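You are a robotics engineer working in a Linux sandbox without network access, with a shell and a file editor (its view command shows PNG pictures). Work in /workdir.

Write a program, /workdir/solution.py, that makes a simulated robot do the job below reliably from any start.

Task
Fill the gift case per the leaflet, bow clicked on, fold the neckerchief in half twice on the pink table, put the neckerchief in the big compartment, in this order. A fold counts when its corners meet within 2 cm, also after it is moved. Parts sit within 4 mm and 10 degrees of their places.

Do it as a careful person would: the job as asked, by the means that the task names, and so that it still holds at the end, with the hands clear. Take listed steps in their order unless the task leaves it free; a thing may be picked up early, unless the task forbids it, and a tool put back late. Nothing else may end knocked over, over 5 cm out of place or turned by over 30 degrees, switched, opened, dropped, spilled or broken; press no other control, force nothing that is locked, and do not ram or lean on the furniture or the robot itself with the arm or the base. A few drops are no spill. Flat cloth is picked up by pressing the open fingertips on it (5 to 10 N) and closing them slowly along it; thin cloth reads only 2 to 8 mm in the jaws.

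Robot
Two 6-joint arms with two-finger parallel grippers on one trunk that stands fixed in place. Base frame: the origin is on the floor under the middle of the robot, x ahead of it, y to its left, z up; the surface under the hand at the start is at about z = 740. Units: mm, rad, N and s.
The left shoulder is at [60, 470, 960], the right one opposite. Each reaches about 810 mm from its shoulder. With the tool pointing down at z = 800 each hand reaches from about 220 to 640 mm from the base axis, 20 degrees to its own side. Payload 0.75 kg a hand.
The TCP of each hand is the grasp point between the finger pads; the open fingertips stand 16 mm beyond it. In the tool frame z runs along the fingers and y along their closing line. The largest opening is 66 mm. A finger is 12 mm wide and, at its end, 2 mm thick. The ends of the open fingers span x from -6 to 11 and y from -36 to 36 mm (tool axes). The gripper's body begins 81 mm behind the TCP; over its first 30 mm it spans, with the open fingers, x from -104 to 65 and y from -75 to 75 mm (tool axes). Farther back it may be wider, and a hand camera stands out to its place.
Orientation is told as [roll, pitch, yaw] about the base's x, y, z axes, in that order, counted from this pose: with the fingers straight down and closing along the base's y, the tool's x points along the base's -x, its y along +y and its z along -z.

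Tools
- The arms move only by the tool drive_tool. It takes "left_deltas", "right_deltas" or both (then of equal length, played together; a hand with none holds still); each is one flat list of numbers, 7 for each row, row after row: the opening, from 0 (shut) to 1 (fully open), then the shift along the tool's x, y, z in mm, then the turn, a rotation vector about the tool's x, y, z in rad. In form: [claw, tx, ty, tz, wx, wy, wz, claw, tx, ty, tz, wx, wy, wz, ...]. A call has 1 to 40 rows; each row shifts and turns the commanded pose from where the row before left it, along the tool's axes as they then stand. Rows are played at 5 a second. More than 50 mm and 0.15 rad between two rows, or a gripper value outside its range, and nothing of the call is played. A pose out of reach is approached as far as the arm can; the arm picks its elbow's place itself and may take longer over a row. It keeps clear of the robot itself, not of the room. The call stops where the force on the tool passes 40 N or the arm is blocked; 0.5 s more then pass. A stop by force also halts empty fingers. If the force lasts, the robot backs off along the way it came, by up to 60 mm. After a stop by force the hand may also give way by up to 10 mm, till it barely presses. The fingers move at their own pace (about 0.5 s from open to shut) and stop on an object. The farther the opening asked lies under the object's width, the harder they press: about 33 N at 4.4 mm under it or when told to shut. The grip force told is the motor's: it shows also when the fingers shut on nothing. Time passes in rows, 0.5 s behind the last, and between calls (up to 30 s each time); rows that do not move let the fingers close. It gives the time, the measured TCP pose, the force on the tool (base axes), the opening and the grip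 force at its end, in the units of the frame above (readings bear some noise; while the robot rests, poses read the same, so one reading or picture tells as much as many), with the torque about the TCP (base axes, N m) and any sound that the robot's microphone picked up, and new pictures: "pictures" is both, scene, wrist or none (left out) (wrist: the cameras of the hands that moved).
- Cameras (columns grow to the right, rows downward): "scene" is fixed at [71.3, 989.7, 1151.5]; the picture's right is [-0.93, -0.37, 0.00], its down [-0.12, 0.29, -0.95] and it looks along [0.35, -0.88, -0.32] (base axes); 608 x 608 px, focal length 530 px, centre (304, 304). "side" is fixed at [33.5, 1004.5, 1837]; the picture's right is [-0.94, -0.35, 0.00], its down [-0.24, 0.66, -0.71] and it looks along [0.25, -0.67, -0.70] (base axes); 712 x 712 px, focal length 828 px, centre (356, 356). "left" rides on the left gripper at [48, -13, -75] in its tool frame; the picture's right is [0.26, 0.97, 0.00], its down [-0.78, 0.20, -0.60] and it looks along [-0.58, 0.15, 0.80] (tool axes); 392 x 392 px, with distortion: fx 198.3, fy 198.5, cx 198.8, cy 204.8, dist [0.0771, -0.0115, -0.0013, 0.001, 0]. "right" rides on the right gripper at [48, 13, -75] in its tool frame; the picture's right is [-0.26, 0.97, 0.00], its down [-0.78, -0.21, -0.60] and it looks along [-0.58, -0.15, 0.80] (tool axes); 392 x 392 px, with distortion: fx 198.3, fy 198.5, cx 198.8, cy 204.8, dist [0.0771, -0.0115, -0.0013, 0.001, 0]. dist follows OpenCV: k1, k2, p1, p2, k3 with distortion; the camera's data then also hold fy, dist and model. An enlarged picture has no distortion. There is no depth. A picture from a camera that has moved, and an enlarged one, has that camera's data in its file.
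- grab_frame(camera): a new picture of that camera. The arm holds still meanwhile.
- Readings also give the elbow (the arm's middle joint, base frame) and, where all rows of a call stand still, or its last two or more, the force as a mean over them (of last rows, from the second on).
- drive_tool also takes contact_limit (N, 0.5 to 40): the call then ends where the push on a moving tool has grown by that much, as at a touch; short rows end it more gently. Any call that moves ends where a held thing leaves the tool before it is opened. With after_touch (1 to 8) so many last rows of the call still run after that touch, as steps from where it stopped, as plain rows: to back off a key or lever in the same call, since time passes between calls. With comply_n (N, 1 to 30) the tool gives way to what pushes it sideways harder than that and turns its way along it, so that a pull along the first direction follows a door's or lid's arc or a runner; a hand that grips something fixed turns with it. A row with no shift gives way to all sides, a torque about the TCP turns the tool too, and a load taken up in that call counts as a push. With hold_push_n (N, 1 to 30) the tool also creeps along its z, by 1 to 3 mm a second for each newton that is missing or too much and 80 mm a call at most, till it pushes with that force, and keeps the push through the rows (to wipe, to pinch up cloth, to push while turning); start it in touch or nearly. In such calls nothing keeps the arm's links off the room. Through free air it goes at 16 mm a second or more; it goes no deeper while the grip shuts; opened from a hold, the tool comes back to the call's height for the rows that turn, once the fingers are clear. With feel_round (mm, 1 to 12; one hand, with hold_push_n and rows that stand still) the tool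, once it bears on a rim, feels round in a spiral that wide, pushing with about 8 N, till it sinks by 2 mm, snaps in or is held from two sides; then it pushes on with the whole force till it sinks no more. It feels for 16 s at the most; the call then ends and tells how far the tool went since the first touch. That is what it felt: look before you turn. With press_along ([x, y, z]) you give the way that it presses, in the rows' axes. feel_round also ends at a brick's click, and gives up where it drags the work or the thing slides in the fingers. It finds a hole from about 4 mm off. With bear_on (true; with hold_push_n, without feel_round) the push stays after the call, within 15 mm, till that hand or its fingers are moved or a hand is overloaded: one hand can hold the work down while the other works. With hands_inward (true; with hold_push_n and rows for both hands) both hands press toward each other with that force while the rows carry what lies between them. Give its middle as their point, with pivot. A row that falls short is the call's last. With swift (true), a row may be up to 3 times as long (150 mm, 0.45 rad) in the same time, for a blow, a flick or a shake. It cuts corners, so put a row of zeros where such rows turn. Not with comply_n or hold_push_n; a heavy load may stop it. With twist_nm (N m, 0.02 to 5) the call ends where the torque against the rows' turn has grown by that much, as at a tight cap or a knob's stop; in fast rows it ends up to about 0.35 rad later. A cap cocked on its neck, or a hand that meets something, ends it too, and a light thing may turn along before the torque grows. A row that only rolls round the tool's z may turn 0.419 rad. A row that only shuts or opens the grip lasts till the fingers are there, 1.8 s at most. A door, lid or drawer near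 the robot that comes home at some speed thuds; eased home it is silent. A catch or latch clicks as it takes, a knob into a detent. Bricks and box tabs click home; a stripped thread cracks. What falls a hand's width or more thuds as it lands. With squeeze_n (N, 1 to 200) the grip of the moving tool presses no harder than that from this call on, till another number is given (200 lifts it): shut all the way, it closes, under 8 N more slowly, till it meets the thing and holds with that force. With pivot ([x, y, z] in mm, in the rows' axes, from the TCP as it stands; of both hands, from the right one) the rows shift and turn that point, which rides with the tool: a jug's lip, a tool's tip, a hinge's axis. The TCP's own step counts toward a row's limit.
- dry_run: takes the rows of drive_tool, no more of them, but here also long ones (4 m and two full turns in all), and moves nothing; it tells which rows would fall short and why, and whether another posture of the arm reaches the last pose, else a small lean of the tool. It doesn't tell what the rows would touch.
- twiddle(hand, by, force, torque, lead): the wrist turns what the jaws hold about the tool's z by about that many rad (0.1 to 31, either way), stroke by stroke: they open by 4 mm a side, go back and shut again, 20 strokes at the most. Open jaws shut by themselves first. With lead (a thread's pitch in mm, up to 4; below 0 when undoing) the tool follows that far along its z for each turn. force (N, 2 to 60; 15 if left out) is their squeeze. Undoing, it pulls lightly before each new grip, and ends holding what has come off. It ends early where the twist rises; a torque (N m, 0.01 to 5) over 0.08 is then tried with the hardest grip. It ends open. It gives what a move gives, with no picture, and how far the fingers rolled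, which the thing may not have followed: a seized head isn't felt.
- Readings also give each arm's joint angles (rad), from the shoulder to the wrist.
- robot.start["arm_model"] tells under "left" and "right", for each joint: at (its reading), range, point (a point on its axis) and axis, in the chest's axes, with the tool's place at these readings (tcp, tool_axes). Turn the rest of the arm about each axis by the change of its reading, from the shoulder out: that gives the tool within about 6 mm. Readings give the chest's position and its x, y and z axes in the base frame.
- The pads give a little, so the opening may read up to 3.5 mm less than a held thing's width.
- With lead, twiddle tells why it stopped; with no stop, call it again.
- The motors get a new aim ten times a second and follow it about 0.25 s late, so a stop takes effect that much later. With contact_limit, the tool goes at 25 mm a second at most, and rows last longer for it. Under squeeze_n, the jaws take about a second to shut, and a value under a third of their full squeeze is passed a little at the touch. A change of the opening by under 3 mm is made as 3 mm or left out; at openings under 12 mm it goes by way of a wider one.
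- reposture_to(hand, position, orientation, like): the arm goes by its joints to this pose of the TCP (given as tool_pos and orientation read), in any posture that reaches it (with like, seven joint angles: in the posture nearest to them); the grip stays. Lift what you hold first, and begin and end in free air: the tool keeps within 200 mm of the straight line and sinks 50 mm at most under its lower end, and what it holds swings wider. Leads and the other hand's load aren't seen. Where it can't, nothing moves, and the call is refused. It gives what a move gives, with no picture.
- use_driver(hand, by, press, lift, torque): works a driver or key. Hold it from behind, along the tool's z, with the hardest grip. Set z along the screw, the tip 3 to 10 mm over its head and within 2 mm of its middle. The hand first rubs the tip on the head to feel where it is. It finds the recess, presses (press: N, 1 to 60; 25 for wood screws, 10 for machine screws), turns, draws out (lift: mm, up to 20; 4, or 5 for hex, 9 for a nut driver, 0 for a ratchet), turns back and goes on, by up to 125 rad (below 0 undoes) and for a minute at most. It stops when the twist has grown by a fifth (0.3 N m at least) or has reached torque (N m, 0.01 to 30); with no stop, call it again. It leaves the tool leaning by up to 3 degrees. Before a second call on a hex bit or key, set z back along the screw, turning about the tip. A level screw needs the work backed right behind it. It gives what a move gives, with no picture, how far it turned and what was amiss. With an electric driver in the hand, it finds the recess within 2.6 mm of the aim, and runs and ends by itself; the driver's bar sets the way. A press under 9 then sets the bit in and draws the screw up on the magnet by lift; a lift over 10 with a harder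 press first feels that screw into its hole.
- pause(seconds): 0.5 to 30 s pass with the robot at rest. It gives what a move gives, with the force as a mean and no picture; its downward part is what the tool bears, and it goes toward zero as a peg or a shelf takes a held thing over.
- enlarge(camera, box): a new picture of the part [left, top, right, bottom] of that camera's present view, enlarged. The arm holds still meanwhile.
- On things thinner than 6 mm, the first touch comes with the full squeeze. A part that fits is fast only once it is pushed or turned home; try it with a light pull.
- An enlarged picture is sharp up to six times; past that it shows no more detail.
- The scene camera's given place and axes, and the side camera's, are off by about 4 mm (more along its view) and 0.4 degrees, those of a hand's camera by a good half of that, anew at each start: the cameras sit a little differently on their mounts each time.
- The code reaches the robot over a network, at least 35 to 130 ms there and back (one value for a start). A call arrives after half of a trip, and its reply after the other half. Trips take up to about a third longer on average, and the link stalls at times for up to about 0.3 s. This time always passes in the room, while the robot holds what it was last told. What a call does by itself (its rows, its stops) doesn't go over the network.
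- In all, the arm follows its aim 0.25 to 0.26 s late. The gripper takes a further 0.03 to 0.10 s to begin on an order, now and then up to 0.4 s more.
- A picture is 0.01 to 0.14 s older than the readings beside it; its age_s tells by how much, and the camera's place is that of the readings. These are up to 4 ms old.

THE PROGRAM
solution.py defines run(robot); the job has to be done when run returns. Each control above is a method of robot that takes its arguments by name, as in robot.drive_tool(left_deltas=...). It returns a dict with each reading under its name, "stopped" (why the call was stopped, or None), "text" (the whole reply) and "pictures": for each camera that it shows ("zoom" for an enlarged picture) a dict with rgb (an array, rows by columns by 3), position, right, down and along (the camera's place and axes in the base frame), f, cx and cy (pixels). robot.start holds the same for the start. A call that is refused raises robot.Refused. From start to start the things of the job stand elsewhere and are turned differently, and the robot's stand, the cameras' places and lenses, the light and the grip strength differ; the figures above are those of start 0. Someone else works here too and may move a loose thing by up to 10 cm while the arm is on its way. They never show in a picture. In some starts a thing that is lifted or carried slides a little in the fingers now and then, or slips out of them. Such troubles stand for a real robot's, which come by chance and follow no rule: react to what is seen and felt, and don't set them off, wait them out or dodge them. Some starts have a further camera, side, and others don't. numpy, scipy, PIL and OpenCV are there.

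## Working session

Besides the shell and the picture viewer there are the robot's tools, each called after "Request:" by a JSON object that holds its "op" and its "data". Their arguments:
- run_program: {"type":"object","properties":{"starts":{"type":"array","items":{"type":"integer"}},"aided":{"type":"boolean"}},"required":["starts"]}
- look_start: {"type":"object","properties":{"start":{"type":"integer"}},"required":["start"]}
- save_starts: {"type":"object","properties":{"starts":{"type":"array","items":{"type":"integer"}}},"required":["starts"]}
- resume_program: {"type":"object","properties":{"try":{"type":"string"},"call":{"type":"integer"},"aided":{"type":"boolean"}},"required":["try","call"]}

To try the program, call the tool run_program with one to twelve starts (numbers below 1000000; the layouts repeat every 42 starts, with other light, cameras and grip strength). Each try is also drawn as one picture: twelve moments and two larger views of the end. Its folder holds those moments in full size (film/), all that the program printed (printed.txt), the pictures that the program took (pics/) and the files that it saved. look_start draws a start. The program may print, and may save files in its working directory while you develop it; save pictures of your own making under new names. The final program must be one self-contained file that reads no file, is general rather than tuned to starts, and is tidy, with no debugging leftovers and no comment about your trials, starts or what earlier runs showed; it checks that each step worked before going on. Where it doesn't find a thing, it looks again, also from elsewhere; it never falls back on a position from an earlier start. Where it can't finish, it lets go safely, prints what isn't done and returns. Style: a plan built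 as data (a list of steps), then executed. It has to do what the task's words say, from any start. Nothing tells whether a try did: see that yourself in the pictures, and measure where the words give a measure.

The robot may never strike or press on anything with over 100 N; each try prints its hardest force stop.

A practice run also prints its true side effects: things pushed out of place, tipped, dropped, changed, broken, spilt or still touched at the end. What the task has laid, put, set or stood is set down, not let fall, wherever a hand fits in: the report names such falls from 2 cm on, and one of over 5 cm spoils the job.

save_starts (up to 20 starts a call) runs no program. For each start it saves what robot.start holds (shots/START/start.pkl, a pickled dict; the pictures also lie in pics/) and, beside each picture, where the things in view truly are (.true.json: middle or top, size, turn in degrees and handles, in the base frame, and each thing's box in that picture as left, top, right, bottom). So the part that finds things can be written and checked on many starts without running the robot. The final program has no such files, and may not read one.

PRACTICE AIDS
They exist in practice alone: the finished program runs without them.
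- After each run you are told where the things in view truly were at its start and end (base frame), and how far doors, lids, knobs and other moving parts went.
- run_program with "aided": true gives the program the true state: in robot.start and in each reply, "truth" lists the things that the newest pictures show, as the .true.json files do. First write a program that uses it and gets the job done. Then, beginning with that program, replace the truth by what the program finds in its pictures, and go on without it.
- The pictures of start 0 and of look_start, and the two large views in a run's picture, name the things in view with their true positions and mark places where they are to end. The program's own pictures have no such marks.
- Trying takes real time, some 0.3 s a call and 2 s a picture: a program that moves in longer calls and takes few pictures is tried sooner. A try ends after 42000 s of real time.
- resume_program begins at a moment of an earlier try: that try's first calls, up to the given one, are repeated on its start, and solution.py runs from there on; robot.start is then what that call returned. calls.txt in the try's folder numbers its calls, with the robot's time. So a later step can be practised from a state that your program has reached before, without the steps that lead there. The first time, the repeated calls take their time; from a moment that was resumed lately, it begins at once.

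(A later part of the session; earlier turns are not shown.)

```bash
cd /workdir && cat src/sa_sight.py src/sb_cloth.py
```

```text
# ---------------------------------------------------------------------------------------------
# Seeing the cloth.  In its frame the next crease runs along y and an open edge lies at -y.
# ---------------------------------------------------------------------------------------------

def closed(mask, size=11):
    disc = cv2.getStructuringElement(cv2.MORPH_ELLIPSE, (size, size))
    return cv2.morphologyEx(np.uint8(mask), cv2.MORPH_CLOSE, disc) > 0


def silhouette(world, views, level):
    """The points at that level which all views take for cloth, and those of them on its rim."""
    steps, centre = np.arange(-320, 321, 2.0), world.cloth.pose()[:3, 3]
    grid = np.stack(np.meshgrid(centre[0] + steps, centre[1] + steps, [level + 2]), -1)[:, :, 0]
    seen = free = np.zeros(grid.shape[:2], bool)
    for view in views:
        at = np.float32(view.project(grid))
        depth = np.minimum(cast(view, view.arms + world.scene(world.cloth)[1:], view.grid(130))[0], 1e4)
        depth = sample(cv2.erode(np.float32(depth.reshape(130, 130)), np.ones((3, 3))), at / view.size * 130 - 0.5)
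        hidden = ~view.shows(at, 2) | (depth < 0.95 * norm(grid - view.pose[:3, 3], axis=2))
        red, blue, _ = np.moveaxis(sample(view.tints, at), -1, 0)
        purple = (blue > 0.17) & (abs(red - 0.4) < 0.24) & ~hidden
        seen, free = seen | closed(purple), free | ~closed(purple | hidden)
    _, labels, stats, _ = cv2.connectedComponentsWithStats(cv2.morphologyEx(np.uint8(seen & ~free), cv2.MORPH_OPEN, None))
    mask = closed((labels > 0) & (stats[labels, cv2.CC_STAT_AREA] > 250), 61)
    draw_silhouette(views, grid, mask, free)  # DEV
    return grid[mask], grid[mask > cv2.erode(np.uint8(mask), None)]


def edge_of(rim, axis, sign, span):
    """The line through the rim's points on one side, within a span along it: (slope, offset)."""
    rim = rim[(rim[:, 1 - axis] > span[0]) & (rim[:, 1 - axis] < span[1]) & (sign * rim[:, axis] > 0)]
    if len(rim) < 6:
        raise Trouble("an edge of the neckerchief is hidden")
    along, out = rim[:, 1 - axis], rim[:, axis]
    edge = 0, np.median(out)
    for scale in (12, 6, 4, 4):
        edge = np.polyfit(along, out, 1, w=1 / (1 + ((out - np.polyval(edge, along)) / scale) ** 2))
    return edge


def outline_cloth(world, views):
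    """Fits a rectangle to the folded cloth, by its open edge and the corners at that."""
    cloth, (area, rim) = world.cloth, silhouette(world, views, TABLE_Z)
    if len(area) < 1500:
        raise Trouble("the neckerchief is not to be seen")
    centre, size, angle = cv2.minAreaRect(np.float32(area[:, :2]))
    poses = [frame((*centre, TABLE_Z), (0, 0, np.radians(angle) + k * QUARTER)) for k in range(4)
             if size[k % 2] > 0.65 * size[1 - k % 2]]
    pose = max(poses, key=lambda option: option[:3, 0] @ cloth.pose()[:3, 0])
    x, y, _ = apply(inv(pose), area).max(0)
    pose = pose @ yawed(np.clip(edge_of(apply(inv(pose), rim), 1, -1, (22 - x, x - 22))[0], -0.2, 0.2))
    own = apply(inv(pose), rim)
    span, spot = ((14 - y, 0.3 * y), 25 - y) if cloth.layers == 2 else ((-30, 45), 0)
    xs = [np.polyval(edge_of(own, 0, sign, span), spot) for sign in (-1, 1)]
    ys = [edge_of(own, 1, sign, (-45, 45))[1] for sign in (-1, 1)]
    cloth.put(None, pose @ frame((np.mean(xs), np.mean(ys), 0)), np.zeros(6))
    cloth.shape = sheet(np.ptp(xs), np.ptp(ys))
    note("OUTLINE", cloth.pose()[:2, 3], np.degrees(heading(cloth.pose()[:, 0])), 2 * cloth.shape.high[:2], np.array(size))  # DEV
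    shares = np.ptp([xs, ys], axis=1) / (680 / cloth.layers, 170)
    if shares.min() < 0.65 or shares.max() > 1.15:
        raise Trouble("the neckerchief does not lie folded in half")


def find_spread_cloth(world, arm):
    """Measures the cloth while it still lies spread out; its x is taken to point away from the robot."""
    cloth, arm.grip = world.cloth, FULL_OPENING
    make_way(world, arm)
    if cloth in world.things:
        travel(world, arm, within_reach(arm, hand_at(cloth.pose()[:3, 3] + (-40, 0, 190), 0)))
    views = world.pictures(arm, around(cloth, 30))
    if cloth not in world.things or not world.track(cloth, views, on_table(2, 0.01)):
        views = look_round(world, arm) + [world.picture(name) for name in world.fixed_cameras]
        candidates = TableMap(views, world.scene(cloth)[2:]).find(CLOTH, ["purple"], np.eye(4), spins(15, QUARTER))
        if not world.identify(cloth, views, candidates, on_table(8, 0.08)):
            raise Trouble("the neckerchief is not to be seen")
    note("AREA", len(silhouette(world, views, TABLE_Z - 1)[0]) / 170 ** 2)  # DEV
    cloth.put(None, max((cloth.pose() @ yawed(angle) for angle in spins(4)), key=lambda pose: pose[0, 0]), on_table(2, 0.01))


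def views_of_cloth(world, arm):
    """Pictures of the folded cloth from above both of its sides."""
    make_way(world, arm)
    arm.grip = FULL_OPENING
    lookouts = [[world.cloth.pose() @ hand_at((0, way * y, 200), way * QUARTER, -0.25) for y in (-40, 80)]
                for way in (1, -1)]
    for pose in min(lookouts, key=lambda poses: sum(strain(arm, pose, 0) for pose in poses)):
        travel(world, arm, within_reach(arm, pose))
        yield world.picture(arm.side)


def look_at_cloth(world, arm):
    if world.cloth.layers == 1:
        find_spread_cloth(world, arm)
    else:
        outline_cloth(world, list(views_of_cloth(world, arm)))


def find_corner(world, arm, guess, way, behind=45):
    """The frame guess, shifted to the cloth's corner that points the given way (signs of x and y)."""
    own = apply(inv(guess), silhouette(world, [world.picture(arm.side)], TABLE_Z - 1)[0])[:, :2] * way
    own = own[((own > (-behind, -120)) & (own < 60)).all(1)]
    if len(own) < 40:
        raise Trouble("a corner of the neckerchief is not to be seen")
    own = own[norm(own - own[own.sum(1).argmax()], axis=1) < 28]
    return guess @ frame((*(np.percentile(own, 98, axis=0) + 1) * way, 0))




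# ---------------------------------------------------------------------------------------------
# Sliding, pinching and carrying the cloth
# ---------------------------------------------------------------------------------------------

LEANS = np.arange(0, 0.9, 0.01)


def on_top(pose, height=0.0, opening=20.0):
    """The tool pose with its lowest fingertip at that height."""
    return raised(pose, height - apply(pose, finger_points(opening))[:, 2].min())


def press_on(arm, pose, force, thickness, level=TABLE_Z):
    """Sets the fingertips on cloth of that thickness; the touch tells how high the hand truly is."""
    arm.settle(raised(pose, 6), 1.5)
    arm.move(raised(pose, thickness - 1.2), step=3)
    arm.push(-force * UP)
    arm.tool.feel_height(arm.tip(), (on_top(arm.pose(), level + thickness, arm.grip) - arm.pose())[2, 3])
    note("touch", arm.side, (arm.pose() - pose)[:3, 3], turn_of(inv(pose) @ arm.pose()) * 1e3, arm.force)  # DEV


def room_round(world, pose, enough):
    """How far the cloth at that pose would be from the other things."""
    edges = apply(raised(pose, 2), surface_points(world.cloth.shape, 10))
    return min([enough] + [shape.distances(apply(inv(place), edges)).min() for shape, place in world.scene(world.cloth)[2:]])


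def sliding_way(world, goal):
    """The cloth's poses on its way to the goal; it first backs off from what it would be pushed against."""
    start = world.cloth.pose()
    turns = [frame((-back, 0, 0)) @ start for back in (0, 20, 40, 60)]
    turn = best_of(turns, lambda turn: min(room_round(world, pose, 4) for pose in between(goal, turn, 8)), 4)
    return [start] + line(start, turn, 6) + line(turn, goal, 6, 0.04)


def slide(world, arm, goal, spot=(0, 0, 0)):
    """Moves the cloth over what it lies on, with the open fingertips pressed on a spot of it."""
    way, room = sliding_way(world, goal), Room(world, arm, [world.cloth], alone=True)

    def cost(hand):
        poses = [pose @ hand for pose in way[::6] + [goal]]
        effort = sum(strain(arm, pose, 30) for pose in poses)
        return effort if effort < np.inf and min(map(room.arm_gap, poses)) > 10 else np.inf

    hand = min((on_top(hand_at(spot, yaw, lean)) for yaw in spins(8) for lean in (0, 0.3, -0.3, 0.6, -0.6)), key=cost)
    if cost(hand) == np.inf:
        raise Trouble("the neckerchief is out of reach")
    make_way(world, arm)
    arm.grip = FULL_OPENING
    travel(world, arm, within_reach(arm, raised(way[0] @ hand, 50)))
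    press_on(arm, way[0] @ hand, 2, 0.7, goal[2, 3])
    arm.push(-2 * UP, [pose @ hand for pose in way[1:]])
    arm.move(within_reach(arm, raised(arm.pose(), 60)), step=12)
    world.cloth.put(None, goal, on_table(6, 0.08))


def smooth(world, arm, spot, tilt=0.013):
    """One fingertip holds the cloth down at the spot; the other, a little higher, strokes it out along the spot's x."""
    hand, openings = frame(turn=(0, -tilt, 0)) @ hand_at((0, 0, 0), -QUARTER), np.linspace(7, 64, 15)
    path = [spot @ frame((opening / 2, 0, tilt * opening / 2)) @ hand for opening in openings]
    make_way(world, arm)
    arm.grip = openings[0]
    travel(world, arm, raised(path[0], 40))
    press_on(arm, path[0], 3, 2, spot[2, 3])
    arm.push(-3 * UP, path, openings)
    arm.move(raised(arm.pose(), 60))


def lay_ready(world, arm, goal, point, will_do=lambda: True):
    """Slides the cloth till a point of it, given in half lengths and widths, lies at the goal."""
    cloth = world.cloth
    for _ in range(5):
        look_at_cloth(world, arm)
        offset = frame(cloth.shape.high * (*point, 0))
        miss = inv(goal) @ cloth.pose() @ offset
        note("STAGE", miss[:2, 3], np.degrees(turn_of(miss)[2]))  # DEV
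        if norm(miss[:2, 3]) < 10 and abs(turn_of(miss)[2]) < 0.08 and will_do():
            return
        slide(world, arm, goal @ inv(offset) @ yawed(-0.12 * turn_of(miss)[2]))  # it turns less than the hand
    raise Trouble("the neckerchief does not come to lie right")


def lean_into_reach(arm, pose):
    """The pose, leaned about its fingertips towards or away from the shoulder as little as it takes."""
    tip = apply(pose, FINGERTIP)
    axis = unit(np.cross(tip - SHOULDERS[arm.side], UP))
    leans = sorted(np.r_[LEANS, -LEANS[1:25]], key=abs)
    return best_of((frame(tip, axis * lean) @ frame(-tip) @ pose for lean in leans), arm.leeway, 0.07)


def carry(goals, step=10.0, learn=0.0):
    """Takes the hands to their goals together, the fingertips in straight lines."""
    for _ in range(3):
        count, paths = max(len(line(arm.pose(), goal, step)) for arm, goal in goals.items()), {}
        for arm, goal in goals.items():
            tips = between(arm.pose() @ frame(FINGERTIP), goal @ frame(FINGERTIP), count)
            paths[arm] = [arm.tool.readings_at(lean_into_reach(arm, tip @ frame(-FINGERTIP))) for tip in tips]
        try:
            return drive(paths, {}, learn)
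        except Slipped:
            note("CARRY STOP", [arm.tool.opening for arm in goals])  # DEV
            continue
    raise Trouble("the cloth keeps slipping")


class Pinch:
    """A hold on an edge of the cloth, at a frame whose x points inwards.  The hand is given in that frame."""
    OUTSIDE, FORCE = 7, 12

    def __init__(self, arm, edge, hand, opening, layers, creep=0.5):
        self.arm, self.edge, self.hand, self.opening, self.layers, self.creep = arm, edge, hand, opening, layers, creep

    def spot(self, opening=0.0):
        """Where the middle between the fingers is while they close."""
        return self.edge @ frame((self.opening / 2 - self.OUTSIDE + self.creep * (self.opening - opening) / 2, 0, 0))

    def stroke(self, opening):
        """The hand tilts as it closes, so that the outer finger stays on the table and sweeps up all layers."""
        width = max(opening, 8)
        tilt = min((1 + 0.5 * self.layers - 0.7 * width / self.opening) / width, 0.17)
        return on_top(self.spot(width) @ frame(turn=(0, -tilt, 0)) @ self.hand, TABLE_Z + 0.2, width)

    def above(self, height):
        return raised(self.spot(self.opening) @ self.hand, height)


def holding(arm):
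    return not arm.grip and arm.tool.opening > (0.5 if arm.squeeze > 1 else 1.3)


def gather(pinches):
    """Closes the fingers slowly along the table.  The robot may stop when the cloth slides past them: they go on."""
    for _ in range(4):
        opening = max(pinch.arm.tool.opening for pinch in pinches)
        openings, paths = np.r_[np.linspace(opening, 0, int(opening / 3) + 2)[1:], 0], {}
        for pinch in pinches:
            paths[pinch.arm] = [pinch.arm.bent(pinch.arm.tool.readings_at(pinch.stroke(gap)), -pinch.FORCE * UP)
                                for gap in openings]
        with contextlib.suppress(Slipped):
            drive(paths, dict.fromkeys(paths, openings * (openings > 9)), squeeze_n=200)
            note("SHUT", [(arm.tool.opening, arm.squeeze) for arm in paths])  # DEV
            return play(dict.fromkeys(paths, [[0] * 7] * 4), squeeze_n=15)
    raise Trouble("the cloth keeps slipping")


def pick_up(pinches):
    """Pinches the cloth and lifts it a little.

    Of two layers the crease is taken first: that raises the loose edges, so that the other hand gets both.
    """
    for pinch in pinches:
        pinch.arm.grip = pinch.opening
        pinch.arm.move(pinch.above(28), step=15)
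        press_on(pinch.arm, pinch.stroke(pinch.opening), pinch.FORCE, 0.2)
    checkpoint(DEV["world"], "press%d" % pinches[0].layers, pinches)  # DEV
    for group in [[pinch] for pinch in pinches[::-1]] if pinches[0].layers == 2 else [pinches]:
        gather(group)
        carry({pinch.arm: pinch.spot() @ frame((0, -3 * pinch.arm.sign, 28)) @ pinch.hand for pinch in group}, 5)
        held(DEV["world"], "UP" + group[0].arm.side[0], pinches[0].edge, [pinches[0].arm])  # DEV
    for pinch in pinches:
        if not pinch.arm.in_step:
            pinch.arm.resync()
    note("TEST", [pinch.arm.side[0] for pinch in pinches], [(pinch.arm.tool.opening, pinch.arm.squeeze) for pinch in pinches])  # DEV


def release(arms, opening):
    """Lets the pleats go without spreading them, and draws the fingers off along their length."""
    for arm in arms:
        arm.grip = opening
    play({arm: [[opening / FULL_OPENING] + [0] * 6] * 2 for arm in arms})
    for length, step in ((25, 3), (85, 15)):
        carry({arm: arm.pose() @ frame((0, 0, -length)) for arm in arms}, step)


def put_cloth_down(world):
    """Lowers the hands that are shut on the cloth as far as there is room, and lets it go."""
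    rooms = {arm: Room(world, arm, [world.cloth], alone=True) for arm in world.arms.values()
             if not arm.grip and not arm.held}

    def has_room(arm, drop):
        pose = lean_into_reach(arm, raised(arm.pose(), -drop))
        return min(rooms[arm].gap(apply(pose, FINGER_POINTS)), rooms[arm].arm_gap(pose)) > 5

    if any(holding(arm) and arm.tool.opening < 8 for arm in rooms):
        drop = next(drop for drop in itertools.count(0, 5) if not all(has_room(arm, drop + 5) for arm in rooms))
        carry({arm: raised(arm.pose(), -drop) for arm in rooms})
        release(rooms, 16)
```

```bash
cd /workdir && cat src/sc_folding.py src/sz_plan.py src/s5_arm.py
```

```text
# ---------------------------------------------------------------------------------------------
# Folding the cloth and putting it away
# ---------------------------------------------------------------------------------------------

class Fold:
    """Both hands take the near edge, so far in from its ends, and lay it on the far edge.

    They land off that by (x, y), since the pleats between the fingers unroll when they are let go.
    """

    def __init__(self, layers, opening, insets, landing):
        self.layers, self.opening, self.insets, self.landing = layers, opening, insets, landing


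def edge_hand(arm, lean):
    """In the cloth's frame: the hand that closes along x, with its camera on the left, leaning to its own side."""
    return on_top(hand_at((0, 0, 0), -QUARTER, arm.sign * lean))


def first_in_reach(pinches, others=()):
    """The first of the pinches that is in reach and keeps clear of the hands at the others."""
    hands = [apply(other.above(0), ARM_POINTS[5]) for other in others]
    for pinch in pinches:
        if pinch.arm.leeway(pinch.above(30)) > 0.1 and pinch.arm.leeway(pinch.stroke(0)) > -0.07 and all(
                ARM_SHAPES[5].distances(apply(inv(pinch.above(height)), points)).min() > 14
                for points in hands for height in (0, 25)):
            return pinch
    raise Trouble("the neckerchief is out of reach")


def edge_pinches(fold, corners):
    """The least leaning pinches at the two corners, the right one first."""
    pinches = {}
    for arm in sorted(corners, key=lambda arm: arm.sign):
        edge = corners[arm] @ frame((0, -arm.sign * fold.insets[arm.side], 0))
        options = (Pinch(arm, edge, edge_hand(arm, lean), fold.opening, fold.layers) for lean in LEANS)
        pinches[arm] = first_in_reach(options, pinches.values())
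    return pinches


def near_corners(world, pose):
    return {arm: pose @ frame(world.cloth.shape.high * (-1, arm.sign, 0)) for arm in world.arms.values()}


def take_near_edge(world, fold):
    """Pinches both ends of the near edge; a hand that misses measures its corner anew."""
    corners = near_corners(world, world.cloth.pose())
    empty = list(edge_pinches(fold, corners))
    for _ in range(4):
        pinches = edge_pinches(fold, corners)
        for arm in empty:
            arm.grip = fold.opening
            travel(world, arm, lean_into_reach(arm, frame((0, 30 * min(arm.sign, 0), 0)) @ pinches[arm].above(50)))
            corners[arm] = find_corner(world, arm, corners[arm], (-1, arm.sign))
            near(world, "CORNER " + arm.side, corners[arm])  # DEV
        pinches = edge_pinches(fold, corners)
        pick_up([pinches[arm] for arm in empty])
        held(world, "HELD", world.cloth.pose(), empty)  # DEV
        empty = [arm for arm in pinches if not holding(arm)]
        if not empty:
            return pinches
    raise Trouble("the fingers get no hold of the neckerchief")


class Hem:
    """The edge that both hands hold.  Its way is told from the place where it is to land."""

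    def __init__(self, world, fold, pinches):
        right, left = (pinch.spot() for pinch in pinches.values())
        self.world, self.fold = world, fold
        self.place, self.half = between(left, right, 2)[0], norm((left - right)[:3, 3]) / 2
        self.hands = {arm: pinch.hand for arm, pinch in pinches.items()}

    def pose(self, arm, x, y, z):
        """The hand at its end of the hem, turned a little if it has to keep clear of the case."""
        room = Room(self.world, arm, [self.world.cloth], alone=True)
        spot = self.place @ frame((x, y + arm.sign * (self.half + 1), z))
        poses = [spot @ yawed(turn) @ self.hands[arm] for turn in (0, 0.08, -0.08, 0.16, -0.16, 0.3, -0.3)]
        return best_of(poses, lambda pose: room.arm_gap(lean_into_reach(arm, pose)), 15)

    def go(self, x, y, z, step=10.0, learn=0.0):
        carry({arm: self.pose(arm, x, y, z) for arm in self.hands}, step, learn)
        if z > 30 and not all(map(holding, self.hands)):
            raise Trouble("the neckerchief has slipped out")

    def aim(self, behind):
        """Measures the far corners, which creep along while the cloth is lifted."""
        reach = self.half + self.fold.insets["right"]
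        right, left = (find_corner(self.world, arm, self.place @ frame((0, arm.sign * reach, 0)), (1, arm.sign), behind)
                       for arm in self.hands)
        turn = np.clip(heading((inv(right) @ left)[:, 3]) - QUARTER, -0.2, 0.2)
        self.place = right @ yawed(turn) @ frame((0, reach, 0))
        near(self.world, "SEEN left", left), near(self.world, "SEEN right", right)  # DEV


def lay_over(world, hem):
    """Lifts the hem high, so that the far edge creeps into reach, lays the lower half out again and the upper on it.

    A hem of two layers stays curled: its open end is tipped forward as it lands, and then smoothed out.
    """
    right, (x, y), curls = world.arms["right"], hem.fold.landing, hem.fold.layers > 1
    aside = np.clip(apply(inv(hem.place), world.case.pose()[:3, 3] + (20, -166, 0))[1] - hem.half, -40, 40)
    for height in (50, 120, 210):
        hem.go(0, aside * (height > 50), height)
        held(world, "AT%d_" % height, hem.place, [right])  # DEV
    hem.place = hem.place @ frame((130, aside, 0))
    hem.aim(60)
    hem.go(-176, 0, 174)
    shot(world, "up")  # DEV
    hem.go(x - 101, 0, 135)
    hem.go(x - 51, y, 100, 8, 0.7)
    hem.aim(25)
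    hem.hands[right] = on_top(frame(turn=(0, 0.7 * curls, 0)) @ hem.hands[right])
    hem.go(x - 16, y, 54, 8, 0.7)
    hem.go(x - 2, y, 24, 6, 0.7)
    checkpoint(world, "over%d" % hem.fold.layers, hem)  # DEV
    hem.go(x, y, 2.5 + 1.2 * hem.fold.layers)
    hem_result(world, "LAND", hem)  # DEV
    release(hem.hands, 7)
    hem_result(world, "REL", hem)  # DEV
    world.cloth.layers *= 2
    world.cloth.put(None, hem.place @ frame((-80, 0, 0), (0, 0, 0 if curls else QUARTER)), np.zeros(6))
    if curls:
        smooth(world, right, hem.place @ frame((x - 23, y - hem.half - 7, 0)))
        hem_result(world, "END", hem)  # DEV


def beside_case(world, x, y, gap):
    """A place on the table, moved sideways as far as the gap to the case's middle and the table's edge demand."""
    return x, np.clip(y, *(world.case.pose()[1, 3] - gap - (185, 0))), TABLE_Z


def room_behind(world, fold, pose):
    """How much nearer to the robot's stand the hands could come when they pinch the cloth at that pose."""
    hands = []
    for arm, pinch in edge_pinches(fold, near_corners(world, pose)).items():
        hand = pinch.stroke(pinch.opening)
        hands += [hand, link_frames(arm.side, arm.tool.readings_at(hand))[-1]]
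    return min(STAND.distances(apply(hand, ARM_POINTS[5])).min() for hand in hands) - 12


def folding_place(world, fold):
    """Where the near left corner is to lie: turned to the left arm and well out, as far as the leaflet allows."""
    def room(corner):
        pose = corner @ frame(world.cloth.shape.high * (1, -1, 0))
        behind = room_behind(world, fold, pose)
        return behind > 5, min(room_round(world, frame((-20, 0, 0)) @ pose, 32) - 20, behind)

    return max((frame(beside_case(world, 286 - 2.5 * k, -145, 211), (0, 0, max(0.22 - 0.02 * k, 0.03))) for k in range(16)),
               key=room)


def fold_cloth(world, fold):
    cloth, arm = world.cloth, world.arms["right"]
    if cloth.layers == fold.layers:
        note("PLACE", folding_place(world, fold)[:2, 3])  # DEV
        lay_ready(world, arm, folding_place(world, fold), (-1, 1), lambda: room_behind(world, fold, cloth.pose()) > 0)
        lay_over(world, Hem(world, fold, take_near_edge(world, fold)))
    look_at_cloth(world, arm)
    checkpoint(world, "fold%d" % fold.layers)  # DEV


def swing_round(world):
    """Draws the far end of the strip round, so that it can be turned without meeting the case."""
    slide(world, world.arms["right"], frame(beside_case(world, world.cloth.pose()[0, 3] + 35, -270, 336)), (120, -15, 0))


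def compartment(world):
    """The frame at the middle of the big compartment's floor whose x points to the folding place."""
    return world.case.pose() @ frame((28, 0, FLOOR), (0, 0, -QUARTER))


def distance(arm, pose):
    return norm((pose[:3, 3] - SHOULDERS[arm.side])[:2])


def stow_cloth(world):
    """Takes the packet by its last crease and draws it over the wall, so low that it stays flat."""
    cloth, middle, right = world.cloth, compartment(world), world.arms["right"]
    arm = right if distance(right, middle) < 692 else world.arms["left"]
    lay_ready(world, right, middle @ frame((157, 0, -FLOOR)), (-1, 0))
    result(world, "FLAT", cloth.pose())  # DEV
    checkpoint(world, "ready")  # DEV
    crease = cloth.pose() @ frame((-cloth.shape.high[0], 0, 0))
    pinch = first_in_reach(Pinch(arm, crease, on_top(hand_at((0, 0, 0), QUARTER, lean)), 38, 3, 0.7) for lean in LEANS)
    make_way(world, arm)
    arm.grip = pinch.opening
    travel(world, arm, lean_into_reach(arm, pinch.above(60)))
    pick_up([pinch])
    carry({arm: middle @ frame((135, 0, 56)) @ pinch.hand}, 8)
    if not holding(arm):
        raise Trouble("the fingers get no hold of it")
    for x, z in ((75, 52), (20, 39), (max(-42, distance(arm, middle) - 716), 10)):
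        carry({arm: middle @ on_top(hand_at((x, 0, 0), QUARTER), z)}, 8)
        note("GAP", filled(world, arm))  # DEV
    release([arm], 16)
    cloth.put(None, middle, np.zeros(6))
    result(world, "INCASE", middle)  # DEV


def centre_cloth(world):
    """Sees to it that the packet lies on the compartment's floor, clear of the walls."""
    middle = compartment(world)
    arm = min(world.arms.values(), key=lambda arm: distance(arm, middle))
    points = apply(inv(middle), silhouette(world, list(views_of_cloth(world, arm)), middle[2, 3])[0]) * (1, 1, 0)
    inside = points[abs(points).max(1) < 90]
    if len(inside) < 1500:
        raise Trouble("it does not lie in the compartment")
    miss = (points.min(0) + points.max(0)) / 2
    note("INSIDE", points.min(0), points.max(0), len(inside))  # DEV
    if norm(miss) > 24 or len(inside) < 3200:
        world.cloth.put(None, middle @ frame(miss), np.zeros(6))
        slide(world, arm, middle, inside.mean(0) - miss)
        result(world, "SLID", middle)  # DEV
        raise Trouble("it lay against a wall")


# ---------------------------------------------------------------------------------------------
# The plan
# ---------------------------------------------------------------------------------------------

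def in_case(x, y, height, yaw=0.0):
    return frame((x, y, FLOOR + height), (0, 0, yaw))


CELL_X = -108.25
INTO_SLOTS = [(0, 0, 34), (0, 0, 21)]
ALONG_DIVIDER = [(-3, 0, 41), (-3, 0, 35), (1.4, 0, 33.5), (1.4, 0, 26), (0, 0, 21)]
INTO_CELL = [(0, 0, 42), (0, 0, 10)]
INTO_CLIP = [(0, 0, 16), (0, 0, 5)]
ONTO_PIN = [(0, 0, 11), (0, 0, 2)]
PLAN = [
    ("look round", survey, ()),
    ("draw the case near", draw_case_near, ()),
    ("long divider", fit_part, (LONG, Place(in_case(-79, 0, 19, QUARTER), INTO_SLOTS, (1.5, 2.5)))),
    *[("short divider", fit_part, (SHORT, Place(in_case(CELL_X, y, 19), ALONG_DIVIDER, (0, 1.3))))
      for y in (-50, 0, 50)],
    ("incense box", fit_part, (INCENSE, Place(in_case(CELL_X, -75.5, 39), INTO_CELL))),
    ("soap box", fit_part, (SOAP, Place(in_case(CELL_X, 75.5, 39), INTO_CELL))),
    ("amber oil bottle", fit_part, (AMBER, Place(in_case(CELL_X, -25, 45), INTO_CELL))),
    ("rose water bottle", fit_part, (ROSE, Place(in_case(CELL_X, 25, 45), INTO_CELL))),
    ("greeting card", fit_part, (GREETING, Place(in_case(PIN_X, CLIP_Y, 53, QUARTER), INTO_CLIP, (1.5, 0)))),
    ("bow", fit_part, (RIBBON, Place(in_case(PIN_X, 0, 42), ONTO_PIN, (1.5, 1.5), clicks=True))),
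    ("first fold", fold_cloth, (Fold(1, 34, {"left": 21, "right": 17}, (-9, -4)),)),
    ("swing the neckerchief round", swing_round, ()),
    ("second fold", fold_cloth, (Fold(2, 38, {"left": 21, "right": 26}, (-23, -8)),)),
    ("neckerchief into the big compartment", stow_cloth, ()),
    ("neckerchief clear of the walls", centre_cloth, ()),
]
TRIES = 6


def carry_out(world, name, action, arguments):
    """Repeats a step till its own checks pass; tells whether they did."""
    for _ in range(TRIES):
        try:
            let_go(world)
            action(world, *arguments)
            return True
        except (Trouble, world.robot.Refused) as trouble:
            print(f"{name}: {trouble}")
            note("TROUBLE", trouble)  # DEV
    return False


def clear_hands(world):
    for arm in world.arms.values():
        park(world, arm)


def run(robot):
    world = World(robot)
    undone = list(itertools.dropwhile(lambda step: carry_out(world, *step), PLAN))
    carry_out(world, "take the hands clear", clear_hands, ())
    print("Not done: " + ", ".join(name for name, _, _ in undone) if undone else "All done.")


# ---------------------------------------------------------------------------------------------
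# Moving an arm
# ---------------------------------------------------------------------------------------------

class Arm:
    """Drives one soft arm: each joint is aimed past its goal by its sag and its friction."""
    SAG = np.array([0, -0.0025, -0.0015, -0.024, -0.005, 0])
    PLAY = np.array([0.0018, 0.0023, 0.001, 0.0024, 0.003, 0.0025])
    PLAY_PER_LOAD = np.array([0, 0.0015, 0.0013, 0, 0.004, 0])
    GIVE = 0.0028  # rad for each N m

    def __init__(self, robot, belief, side):
        self.robot, self.side, self.sign, self.tool = robot, side, np.sign(SHOULDERS[side][1]), Tool(belief, side)
        self.hand = Node(belief, self.tool, np.eye(4), np.zeros(6), name=side + " hand")
        self.grip, self.bias, self.held, self.heard = FULL_OPENING, np.zeros(6), None, ""
        self.read(robot.start)
        self.command, self.in_step = self.tool.joints, False

    def read(self, reply):
        if self.hand.shape is None or abs(reply[self.side + "_opening"] - self.tool.opening) > 0.05:
            self.hand.shape = fingers(reply[self.side + "_opening"])
        self.tool.read(reply)
        self.force = np.array(reply[self.side + "_ft_force"])  # DEV
        self.squeeze = reply[self.side + "_finger_force"]
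        self.heard += str(reply.get("heard", ""))

    def pose(self):
        return self.tool.pose()

    def shapes(self):
        frames = self.tool.frames()
        return [(shape, frames[link]) for link, shape in [*ARM_SHAPES.items(), (5, self.hand.shape)]]

    def tip(self):
        return apply(self.pose(), FINGERTIP)

    def leeway(self, pose):
        """How far the joints are from their limits at that pose."""
        joints = self.tool.readings_at(pose)
        return min((joints - JOINT_MIN).min(), (JOINT_MAX - joints).min())

    def reaches(self, pose):
        return self.leeway(pose) > 0.03

    def allowed(self, joints):
        """The nearest command that the robot takes: within the joints' ranges, and clear of its stand."""
        joints = np.clip(joints, JOINT_MIN - 0.1 * (JOINT_MIN > 0), JOINT_MAX)
        pose = link_frames(self.side, joints)[-1]
        lack = 22.5 - STAND.distances(apply(pose, RAIL)).min()
        return joints_for(self.side, frame((lack, 0, 0)) @ pose) if lack > 0 else joints

    def friction(self, joints):
        """The middle and half the width of the band of commands in which the joints stay there."""
        load = gravity_torques(link_frames(self.side, joints))
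        return joints + self.bias + self.SAG * load, self.PLAY + self.PLAY_PER_LOAD * abs(load)

    def aims(self, path):
        """Commands that first take up the play and then lead the joints along the path."""
        middle, play = self.friction(self.tool.joints)
        lead, last, aims = np.clip((self.command - middle) / play, -1, 1), self.tool.joints, []
        for joints in path:
            lead = np.clip(lead + (joints - last) / 0.001, -1, 1)
            if not aims:
                aims.append(middle + 0.8 * lead * play)
            middle, play = self.friction(joints)
            aims.append(middle + lead * play)
            last = joints
        return [self.allowed(aim) for aim in aims]

    def follow(self, path, grips=None, learn=0.0, **options):
        drive({self: path}, {self: grips}, learn, **options)

    def move(self, pose, step=8.0, learn=0.0, **options):
        """Goes in a straight line, by step mm a row."""
        self.follow([self.tool.readings_at(p) for p in line(self.pose(), pose, step)], learn=learn, **options)

    def settle(self, pose, tolerance=1.2, point=FINGERTIP, height=4.5):
        """Lines the point of the tool up over its goal.  It sinks with each try, to keep the play on one side."""
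        for attempt in range(5):
            goal = within_reach(self, raised(pose, height * (1 - attempt / 4)))
            self.move(goal, learn=0.5 if attempt else 0.75)
            miss = apply(self.pose(), point) - apply(goal, point)
            if norm(miss * (1, 1, 0.5)) < tolerance * (1 + attempt / 5):
                break
        note("settle", attempt, miss, turn_of(self.pose() @ inv(goal)) * 1e3)  # DEV

    def bent(self, joints, force):
        """The joint readings to aim at so that the hand, held at these, pushes with the force."""
        frames = link_frames(self.side, joints)
        axes, origins = joint_axes(frames)
        return joints + self.GIVE * np.cross(axes, frames[-1][:3, 3] - origins) @ force / 1000

    def push(self, force, path=None, grips=None):
        """Pushes on what the hand touches with the given force, and keeps that up along the poses of a path."""
        if path is None:
            self.follow([self.bent(self.tool.joints, share * force) for share in (0.4, 0.7, 1, 1)])
        else:
            self.follow([self.bent(self.tool.readings_at(pose), force) for pose in path], grips)

    def set_grip(self, opening, **options):
        self.grip = opening
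        self.read(self.robot.drive_tool(**{self.side + "_deltas": [opening / FULL_OPENING] + [0] * 6}, **options))

    def resync(self):
        """Makes the robot's commanded pose equal to ours again; in free air only."""
        self.command, self.in_step = np.clip(self.friction(self.tool.joints)[0], JOINT_MIN, JOINT_MAX), True
        pose = link_frames(self.side, self.command)[-1]
        angles = Rotation.from_matrix((pose @ TOOL_DOWN)[:3, :3]).as_euler("xyz")
        self.read(self.robot.reposture_to(hand=self.side, position=pose[:3, 3].tolist(), orientation=angles.tolist()))


def drive(paths, grips, learn=0.0, **options):
    """Plays equally long paths of joint readings on one or both arms, with an opening for each step if given.

    learn is how much of the final miss goes into the arms' bias.
    """
    rows = {arm: [] for arm in paths}
    for k, aims in enumerate(zip(*[arm.aims(path) for arm, path in paths.items()])):
        legs = [[link_frames(arm.side, joints)[-1] for joints in (arm.command, aim)] for arm, aim in zip(paths, aims)]
        count = max(len(line(*leg, 48, 0.145)) for leg in legs)
        for arm, aim, (start, end) in zip(paths, aims, legs):
            arm.command = aim
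            if k and grips.get(arm) is not None:
                arm.grip = grips[arm][k - 1]
            shift, turn = (inv(start) @ end)[:3, 3] / count, turn_of(inv(start) @ end) / count
            rows[arm] += [[arm.grip / FULL_OPENING, *apply(frame(turn=-turn * i), shift), *turn] for i in range(count)]
    play(rows, **options)
    for arm, path in paths.items():
        arm.bias = np.clip(arm.bias + learn * (path[-1] - arm.tool.joints), -0.025, 0.025)


def play(rows, **options):
    """Sends equally many rows of drive_tool to one or both arms."""
    robot, count = next((arm.robot, len(own)) for arm, own in rows.items())
    for first in range(0, count, 40):
        deltas = {arm.side + "_deltas": np.ravel(own[first:first + 40]).tolist() for arm, own in rows.items()}
        reply = robot.drive_tool(**deltas, **options)
        for arm in rows:
            arm.grip = deltas[arm.side + "_deltas"][-7] * FULL_OPENING
            arm.read(reply)
        record(reply)  # DEV
        if reply["stopped"] or "now the measured one" in reply["text"] or "out of reach" in reply["text"]:
            for arm in rows:
                arm.command, arm.in_step = arm.tool.joints, False
            raise (Slipped if "left the tool" in reply["text"] else Trouble)("the arm was stopped")
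```

```bash
cd /workdir && ls runs/105_start67 | head -60; grep -n "CHECKPOINT" runs/105_start67/out.txt | tail -8; awk '/CHECKPOINT.*step14/{f=1} f' runs/105_start67/out.txt | cut -c1-220 | head -80
```

```text
calls.txt
cp_fold1.pkl
cp_over1.pkl
cp_press1.pkl
cp_press2.pkl
cp_step0.pkl
cp_step1.pkl
cp_step10.pkl
cp_step11.pkl
cp_step12.pkl
cp_step13.pkl
cp_step14.pkl
cp_step2.pkl
cp_step3.pkl
cp_step4.pkl
cp_step5.pkl
cp_step6.pkl
cp_step7.pkl
cp_step8.pkl
cp_step9.pkl
film
film.png
log.pkl
moves.pkl
out.txt
pics
printed.txt
s01.jpg
s02.jpg
s03.jpg
s04.jpg
s05.jpg
s06.jpg
s07.jpg
s08.jpg
s09.jpg
s10.jpg
s11.jpg
s12.jpg
s13.jpg
s14.jpg
s15.jpg
s16.jpg
s17.jpg
s18.jpg
s19.jpg
s20.jpg
s21.jpg
s22.jpg
solution.py
365:423 CHECKPOINT step12 351
381:479 CHECKPOINT press1 386
393:505 CHECKPOINT over1 410
396:524 CHECKPOINT fold1 420
398:524 CHECKPOINT step13 420
402:547 CHECKPOINT step14 427
416:603 CHECKPOINT press2 460
428:627 CHECKPOINT press2 478
547 CHECKPOINT step14 427
550 PLACE [ 268.5 -148.4]
557 OUTLINE [ 397.7 -280.7] 3.51 [333.8 156.2] [343.  160.2]
557 STAGE [-47.2 -61. ] -1.08
562 settle 1 [ 1.   0.7 -0.2] [ 0.6 -3.1 -3.7]
565 touch right [0.7 0.8 1.3] [ 0.8 -0.5  4.6] [-0.1 -0.3  9.6]
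576 OUTLINE [ 440.9 -218. ] 4.79 [332.9 156. ] [343.6 160. ]
576 STAGE [-0.4 -5.8] 0.20
582 CORNER right [[2,-3,0],[-5,2,0]]
589 CORNER left []
592 settle 0 [-0.1 -1.   0.4] [-2.6  1.9  1.5]
595 touch right [-0.3 -0.4 -0.5] [-1.5  0.1 -1.8] [ 0.7  0.3 17.6]
600 settle 2 [1.  0.1 1. ] [ 1.4 -5.8 -2.7]
603 touch left [ 1.1 -2.   0.4] [-4.8 -8.2 -1.8] [-1.7  5.2 13.9]
603 CHECKPOINT press2 460
606 SHUT [(1.8, 32.9)]
610 STOP ['stopped in row 4 (left hand): the held thing left the tool; the commanded pose is now the measured one']
610 CARRY STOP [0.0]
611 UPl2 [[-10,-29,0],[-15,-23,0]]
615 SHUT [(1.6, 32.8)]
618 UPr2 [[-10,-24,6],[-4,-20,2]]
618 TEST ['r', 'l'] [(1.8, 16.5), (0.0, 26.0)]
618 HELD2 [[-10,-24,7],[-5,-20,2]] []
620 CORNER left []
623 settle 0 [ 0.2 -0.4  2.6] [-12.3  -4.8   2.9]
627 touch left [-0.7  0.2  0.2] [ 3.1 -2.8 -1.8] [ 1.8 -6.5 13.4]
627 CHECKPOINT press2 478
630 SHUT [(2.6, 5.1)]
634 UPl2 []
634 TEST ['l'] [(2.1, 17.2)]
634 HELD2 []
635 AT50_2 [[1,-24,11],[-2,-20,1]]
638 AT120_2 [[3,-24,9],[-2,-20,-1]]
641 AT210_2 [[3,-24,10],[-1,-21,-1]]
641 SEEN left []
641 SEEN right [[-15,-6,7],[-4,6,0]]
second fold: a corner of the neckerchief is not to be seen
649 TROUBLE a corner of the neckerchief is not to be seen
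661 PLACE [ 268.5 -148.4]
675 OUTLINE [ 320.1 -119.8] -8.64 [169.3 136.7] [190. 169.]
second fold: the neckerchief does not lie folded in half
675 TROUBLE the neckerchief does not lie folded in half
675 PLACE [ 286.  -148.4]
680 OUTLINE [ 323.  -117.2] -11.46 [177.2 144.2] [164. 190.]
second fold: the neckerchief does not lie folded in half
680 TROUBLE the neckerchief does not lie folded in half
680 PLACE [ 286.  -148.4]
689 OUTLINE [ 324.6 -116.6] -11.46 [180.1 142.4] [164. 190.]
second fold: the neckerchief does not lie folded in half
689 TROUBLE the neckerchief does not lie folded in half
689 PLACE [ 286.  -148.4]
694 OUTLINE [ 325.7 -117.4] -11.46 [182.2 141.8] [162. 190.]
second fold: the neckerchief does not lie folded in half
694 TROUBLE the neckerchief does not lie folded in half
694 PLACE [ 286.  -148.4]
698 OUTLINE [ 323.4 -116.3] -11.46 [179.8 142.2] [164. 190.]
second fold: the neckerchief does not lie folded in half
698 TROUBLE the neckerchief does not lie folded in half
698 FAILED second fold
real 1721.7982630729675 cpu 62.147973511
```

```bash
cd /workdir && cat src/dev.py | cut -c1-200
```

```text
import contextlib, pickle, time, os, traceback
np.set_printoptions(precision=2, suppress=True, linewidth=200)
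DEV = dict(n=0, t=0.0, moves=[], draw=True, dir='.', last=None)


def note(*words):
    print('%.0f' % DEV['t'], *[('%.2f' % w if isinstance(w, (float, np.floating)) else w.round(1) if isinstance(w, np.ndarray) and w.dtype.kind == 'f' else w) for w in words])


def record(reply):
    DEV['t'] = reply['time_s']
    if reply['stopped'] or 'short' in reply['text'] or 'measured one' in reply['text']:
        note('STOP', [l[:40] + l[40:].split('as the arm can')[-1][:90] for l in reply['text'].split('\n') if 'stopped in' in l or 'reach' in l])


def trace(view, node, outline, share):
    if not DEV['draw']:
        return
    if not hasattr(view, 'im'):
        DEV['n'] += 1
        view.id = DEV['n']
        view.im = np.clip(view.rgb[..., ::-1], 0, 255).astype(np.uint8).copy()
        view.k = 0
    if len(outline) >= 12:
        view.pose = view.camera.pose()
        off, q = outline.match(2)
        for u, g in zip(outline.pixels, q):
            cv2.circle(view.im, tuple(np.round(u * 16).astype(int)), 6, (0, 255, 0) if g > 0.25 else (255, 255, 0), -1, cv2.LINE_AA, 4)
        view.k += 1
        cv2.putText(view.im, '%s %.2f' % (node.name, share), (3, 14 + 12 * view.k), 0, 0.4, (255, 255, 255), 1)
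    cv2.imwrite('%s/v%03d_%s.jpg' % (DEV['dir'], view.id, view.camera.name), view.im, [1, 92])


class Recorder:
    def __init__(self, robot):
        self.robot, self.start, self.Refused, self.log, self.truth = robot, robot.start, robot.Refused, [('start', {}, robot.start)], {}

    def __getattr__(self, name):
        def call(**k):
            r = getattr(self.robot, name)(**k)
            self.log.append((name, k, r))
            if r.get('truth'):
                new = {t['name'] for t in r['truth']}
                same = DEV.get('truth_t') == DEV['t']
                DEV['truth'] = r['truth'] + [t for t in DEV.get('truth') or [] if t['name'] not in new or (same and t['centre'] not in [u.get('centre') for u in r['truth']] if 'centre' in t else False
                DEV['truth_t'] = DEV['t']
            return r
        return call


def devrun(main):
    def go(robot):
        rec = Recorder(robot)
        with contextlib.redirect_stdout(open('out.txt', 'w', buffering=1)):
            try:
                t = time.time()
                main(rec)
            except Exception:
                print(traceback.format_exc())
            finally:
                print('real', time.time() - t, 'cpu', time.process_time())
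                pickle.dump(DEV['moves'], open('moves.pkl', 'wb'))
                pickle.dump([(n, k, {a: ({c: {d: e for d, e in p.items() if d != 'rgb'} for c, p in b.items()} if a == 'pictures' else b) for a, b in r.items()}) for n, k, r in rec.log], open('log.pkl
    return go


def compare(world, names=None):
    tr = DEV.get('truth') or []
    c = [t for t in tr if t['name'] == 'gift case']
    if not c:
        return
    M = frame((*c[0]['centre'][:2], 740), (0, 0, np.radians(c[0]['yaw'] + 90))) @ inv(world.case.pose())
    out = []
    for p in world.things:
        T = M @ p.pose()
        ts = [t for t in tr if t['name'] == p.name]
        if names and (p.name not in names or p is not next(x for x in world.parts if x.name == p.name and not x.place)):
            continue
        if ts:
            t = min(ts, key=lambda t: norm(T[:3, 3] - t['centre']))
            n = 360 / getattr(getattr(p, 'kind', None), 'symmetry', 4)
            out.append('%s %s %.0f' % (p.name[:5], (T[:3, 3] - t['centre']).round(1), 0 if n < 20 else (np.degrees(heading(T[:, 0])) - t.get('yaw', 0) + 45) % 90 - 45))
        else:
            out.append('%s @%s %.0f' % (p.name[:7], T[:3, 3].round(), np.degrees(heading(T[:, 0]))))
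    note('ERR', '; '.join(out), 'MISSING', [p.name for p in world.parts if p not in world.things])


def true_misfit(part, place):
    tr = DEV.get('truth') or []
    c = [t for t in tr if t['name'] == 'gift case']
    ts = [t for t in tr if t['name'] == part.name]
    if not c or not ts:
        return None
    M = inv(frame((*c[0]['centre'][:2], 740), (0, 0, np.radians(c[0]['yaw'] + 90))))
    t = min(ts, key=lambda t: norm(apply(M, t['centre']) - place.local[:3, 3]))
    return '%s yaw %s tilt %s case %s %s' % ((apply(M, t['centre']) - place.local[:3, 3]).round(1), t['yaw'], t.get('tilt'), c[0]['centre'][:2], c[0]['yaw'])


def all_steps(robot, first=0, last=99):
    world = DEV['world'] = World(robot)
    for name, f, a in PLAN[:2] + PLAN[max(first, 2):last]:
        note('STEP', name)
        checkpoint(world, 'step%d' % [id(s[2]) if s[2] else s[0] for s in PLAN].index(id(a) if a else name))
        if not carry_out(world, name, f, a):
            return note('FAILED', name)


def variant():
    for k in range(99):
        try:
            os.mkdir('/workdir/tmp/var/%d' % k)
            note('VARIANT', k)
            return k
        except FileExistsError:
            pass


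def true(world):
    """true corners in the belief's frame (tied by the case)"""
    for cam in world.fixed_cameras[::-1] + ['right', 'left']:
        tr = world.robot.grab_frame(camera=cam).get('truth') if world.robot.start.get('truth') else None
        t = [t for t in tr or [] if t['name'] == 'neckerchief']
        if t:
            c = DEV['corners'] = np.array(t[0]['own_corners'], float); DEV['top'] = int(t[0]['top_z'] - 740), t[0].get('lies_open')
            if world.cloth.layers == 1 and c[:, 2].max() < 742 and norm(c[0] - c[3]) > 300:
                DEV['M'] = world.cloth.pose() @ inv(frame((*c.mean(0)[:2], 740), (0, 0, heading(c[2] - c[1] + c[3] - c[0]))))
            return apply(DEV.get('M', np.eye(4)), c)


def ints(a):
    return str(np.round(a).astype(int).tolist()).replace(' ', '')


def near(world, tag, F):
    c = true(world)
    if c is not None:
        d = apply(inv(F), c); note(tag, ints(d[norm(d, axis=1) < 60]))


def filled(world, arm):
    K = world.case.pose(); r = Room(world, arm, world.things)
    r.solids += [(CASE, inv(K))] + [(a[0].shape, inv(K @ a[1].local)) for _, _, a in PLAN if len(a) == 2 and isinstance(a[0], Kind)]
    return int(r.arm_gap(arm.pose()))


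def held(world, tag, F, arms):
    c = true(world)
    if c is not None:
        ds = [apply(inv(F), c) - apply(inv(F), a.tip()) for a in arms]
        note(tag + str(world.cloth.layers), *[ints(d[norm(d, axis=1) < 70]) for d in ds])


def shot(world, tag, pts=None):
    if DEV.get('shots') is not False and world.robot.start.get('truth'):
        if pts is None:
            m = true(world); pts = np.r_[m + 30, m - 30, m - (70, 0, 0)]
        v = world.picture('scene', pts); DEV['k'] = DEV.get('k', 0) + 1
        if v:
            cv2.imwrite('c%02d_%s%d.jpg' % (DEV['k'], tag, world.cloth.layers), np.clip(v.rgb[..., ::-1], 0, 255).astype(np.uint8))


def result(world, tag, F):
    c = true(world)
    if c is not None:
        pairs = [(0, 3), (1, 2)] if world.cloth.layers == 1 else list(itertools.combinations(range(4), 2))
        d = np.array([c[i] - c[j] for i, j in pairs])
        rel = (d if len(d) == 2 else c[:3] - c[3]) @ F[:3, :3]
        note(tag + str(world.cloth.layers), 'gap %d xy %d' % (round(norm(d, axis=1).max()), round(norm(d[:, :2], axis=1).max())), ints(rel), ints(apply(inv(F), c)[3 if len(rel) == 3 else 2, :2]), *DEV
        shot(world, tag)


def hem_result(world, tag, hem):
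    if hem.fold.layers > 1 or tag != 'LAND':
        result(world, tag, hem.place @ frame((0, -hem.half - hem.fold.insets["right"], 0)))


def checkpoint(world, tag, extra=None):
    import sys, types
    if not DEV.get('checkpoints'):
        return
    m = sys.modules[__name__] = types.ModuleType(__name__); m.__dict__.update(globals())

    class P(pickle.Pickler):
        def persistent_id(self, o):
            return 'robot' if o is world.robot else 'none' if isinstance(o, np.ndarray) and o.size > 140000 and o is not world.belief.cov else known.get(id(o))
    known = constants(); known = {id(v): k for k, v in known.items()}
    P(open('cp_%s.pkl' % tag, 'wb')).dump((world, extra, {k: DEV[k] for k in ('M', 't') if k in DEV}))
    note('CHECKPOINT', tag, len(world.robot.log) - 1)


def constants():
    c = {k: v for k, v in globals().items() if isinstance(v, (Shape, Kind))}
    c.update({'plan%d_%d' % (i, j): a for i, step in enumerate(PLAN) for j, a in enumerate(step[2])})
    return c


def restore(robot, tags):
    """finds the checkpoint whose joints match robot.start"""
    import sys, types, glob
    m = sys.modules[__name__] = types.ModuleType(__name__); m.__dict__.update(globals()); known = constants()

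    class U(pickle.Unpickler):
        def persistent_load(self, k):
            return robot if k == 'robot' else known.get(k)
    for f in sorted(glob.glob('/workdir/runs/%s.pkl' % tags)):
        world, extra, dev = U(open(f, 'rb')).load()
        if all(norm(a.tool.joints - joints_for(s, frame(robot.start[s + '_tool_pos'], Rotation.from_euler('xyz', robot.start[s + '_orientation']).as_rotvec()) @ TOOL_DOWN)) < 0.004 for s, a in world.a
            DEV.update(dev, world=world); note('RESTORED', f.split('/')[-2:])
            return world, extra
    raise Trouble('no checkpoint')


def draw_silhouette(views, grid, mask, free):
    ims = [np.uint8(np.clip(sample(v.rgb, v.project(grid))[..., ::-1], 0, 255)) * v.shows(v.project(grid))[..., None] for v in views]
    ims = [cv2.resize(i, None, fx=2, fy=2) for i in ims]
    for i in ims:
        cv2.drawContours(i, cv2.findContours(cv2.resize(np.uint8(mask), None, fx=2, fy=2), cv2.RETR_LIST, cv2.CHAIN_APPROX_NONE)[0], -1, (0, 255, 0), 1)
    DEV['k'] = DEV.get('k', 0) + 1
    cv2.imwrite('s%02d.jpg' % DEV['k'], np.hstack([i[110:-110, 110:-110][::-1] for i in ims]))
```

```bash
cd /workdir && ls runs/105_start67/pics | grep png | tail -60 | tr '\n' ' '; sed -n 440,500p runs/105_start67/calls.txt | cut -c1-130
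```

```text
383_zoom.png 388_zoom.png 389_zoom.png 390_zoom.png 399_zoom.png 400_zoom.png 401_zoom.png 403_right.png 404_side.png 407_left.png 408_side.png 424_side.png 425_side.png 428_side.png 430_side.png 432_side.png 433_right.png 434_left.png 435_side.png 436_side.png 440_right.png 441_left.png 442_side.png 443_side.png 450_side.png 454_right.png 456_right.png 468_right.png 470_right.png 479_right.png 482_right.png 484_right.png 485_side.png 487_left.png 488_side.png 504_side.png 508_side.png 510_side.png 512_left.png 513_side.png 521_side.png 522_side.png 524_side.png 526_side.png 529_side.png 530_right.png 531_left.png 532_side.png 533_side.png 537_right.png 544_right.png 547_right.png 549_right.png 551_right.png 553_right.png 555_right.png 557_right.png 559_right.png 561_right.png 563_right.png 440 571.0 s drive_tool
441 573.6 s drive_tool
442 573.7 s grab_frame
443 575.7 s drive_tool
444 575.8 s grab_frame
445 581.8 s drive_tool
446 581.9 s grab_frame
447 582.0 s grab_frame
448 589.0 s drive_tool
449 589.1 s grab_frame
450 589.3 s grab_frame
451 590.7 s drive_tool
452 592.1 s drive_tool
453 593.7 s drive_tool
454 595.3 s drive_tool
455 596.5 s drive_tool
456 597.8 s drive_tool
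457 598.8 s drive_tool
458 599.8 s drive_tool
459 601.3 s drive_tool
460 602.9 s drive_tool
461 606.5 s drive_tool
462 607.9 s drive_tool
463 609.6 s drive_tool
464 611.2 s drive_tool
465 611.3 s grab_frame
466 614.9 s drive_tool
467 616.2 s drive_tool
468 618.0 s drive_tool
469 618.1 s grab_frame
470 618.9 s reposture_to
471 619.0 s grab_frame
472 620.4 s drive_tool
473 620.5 s grab_frame
474 620.6 s grab_frame
475 622.0 s drive_tool
476 623.4 s drive_tool
477 625.2 s drive_tool
478 626.7 s drive_tool
479 630.3 s drive_tool
480 631.7 s drive_tool
481 633.8 s drive_tool
482 633.9 s grab_frame
483 634.0 s grab_frame
484 635.3 s drive_tool
485 635.4 s grab_frame
486 638.0 s drive_tool
487 638.1 s grab_frame
488 640.7 s drive_tool
489 640.8 s grab_frame
490 640.9 s grab_frame
491 641.0 s grab_frame
492 641.2 s grab_frame
493 641.3 s grab_frame
494 644.1 s drive_tool
495 646.3 s drive_tool
496 648.9 s drive_tool
497 648.9 s grab_frame
498 651.0 s drive_tool
499 656.8 s drive_tool
500 659.4 s drive_tool
```

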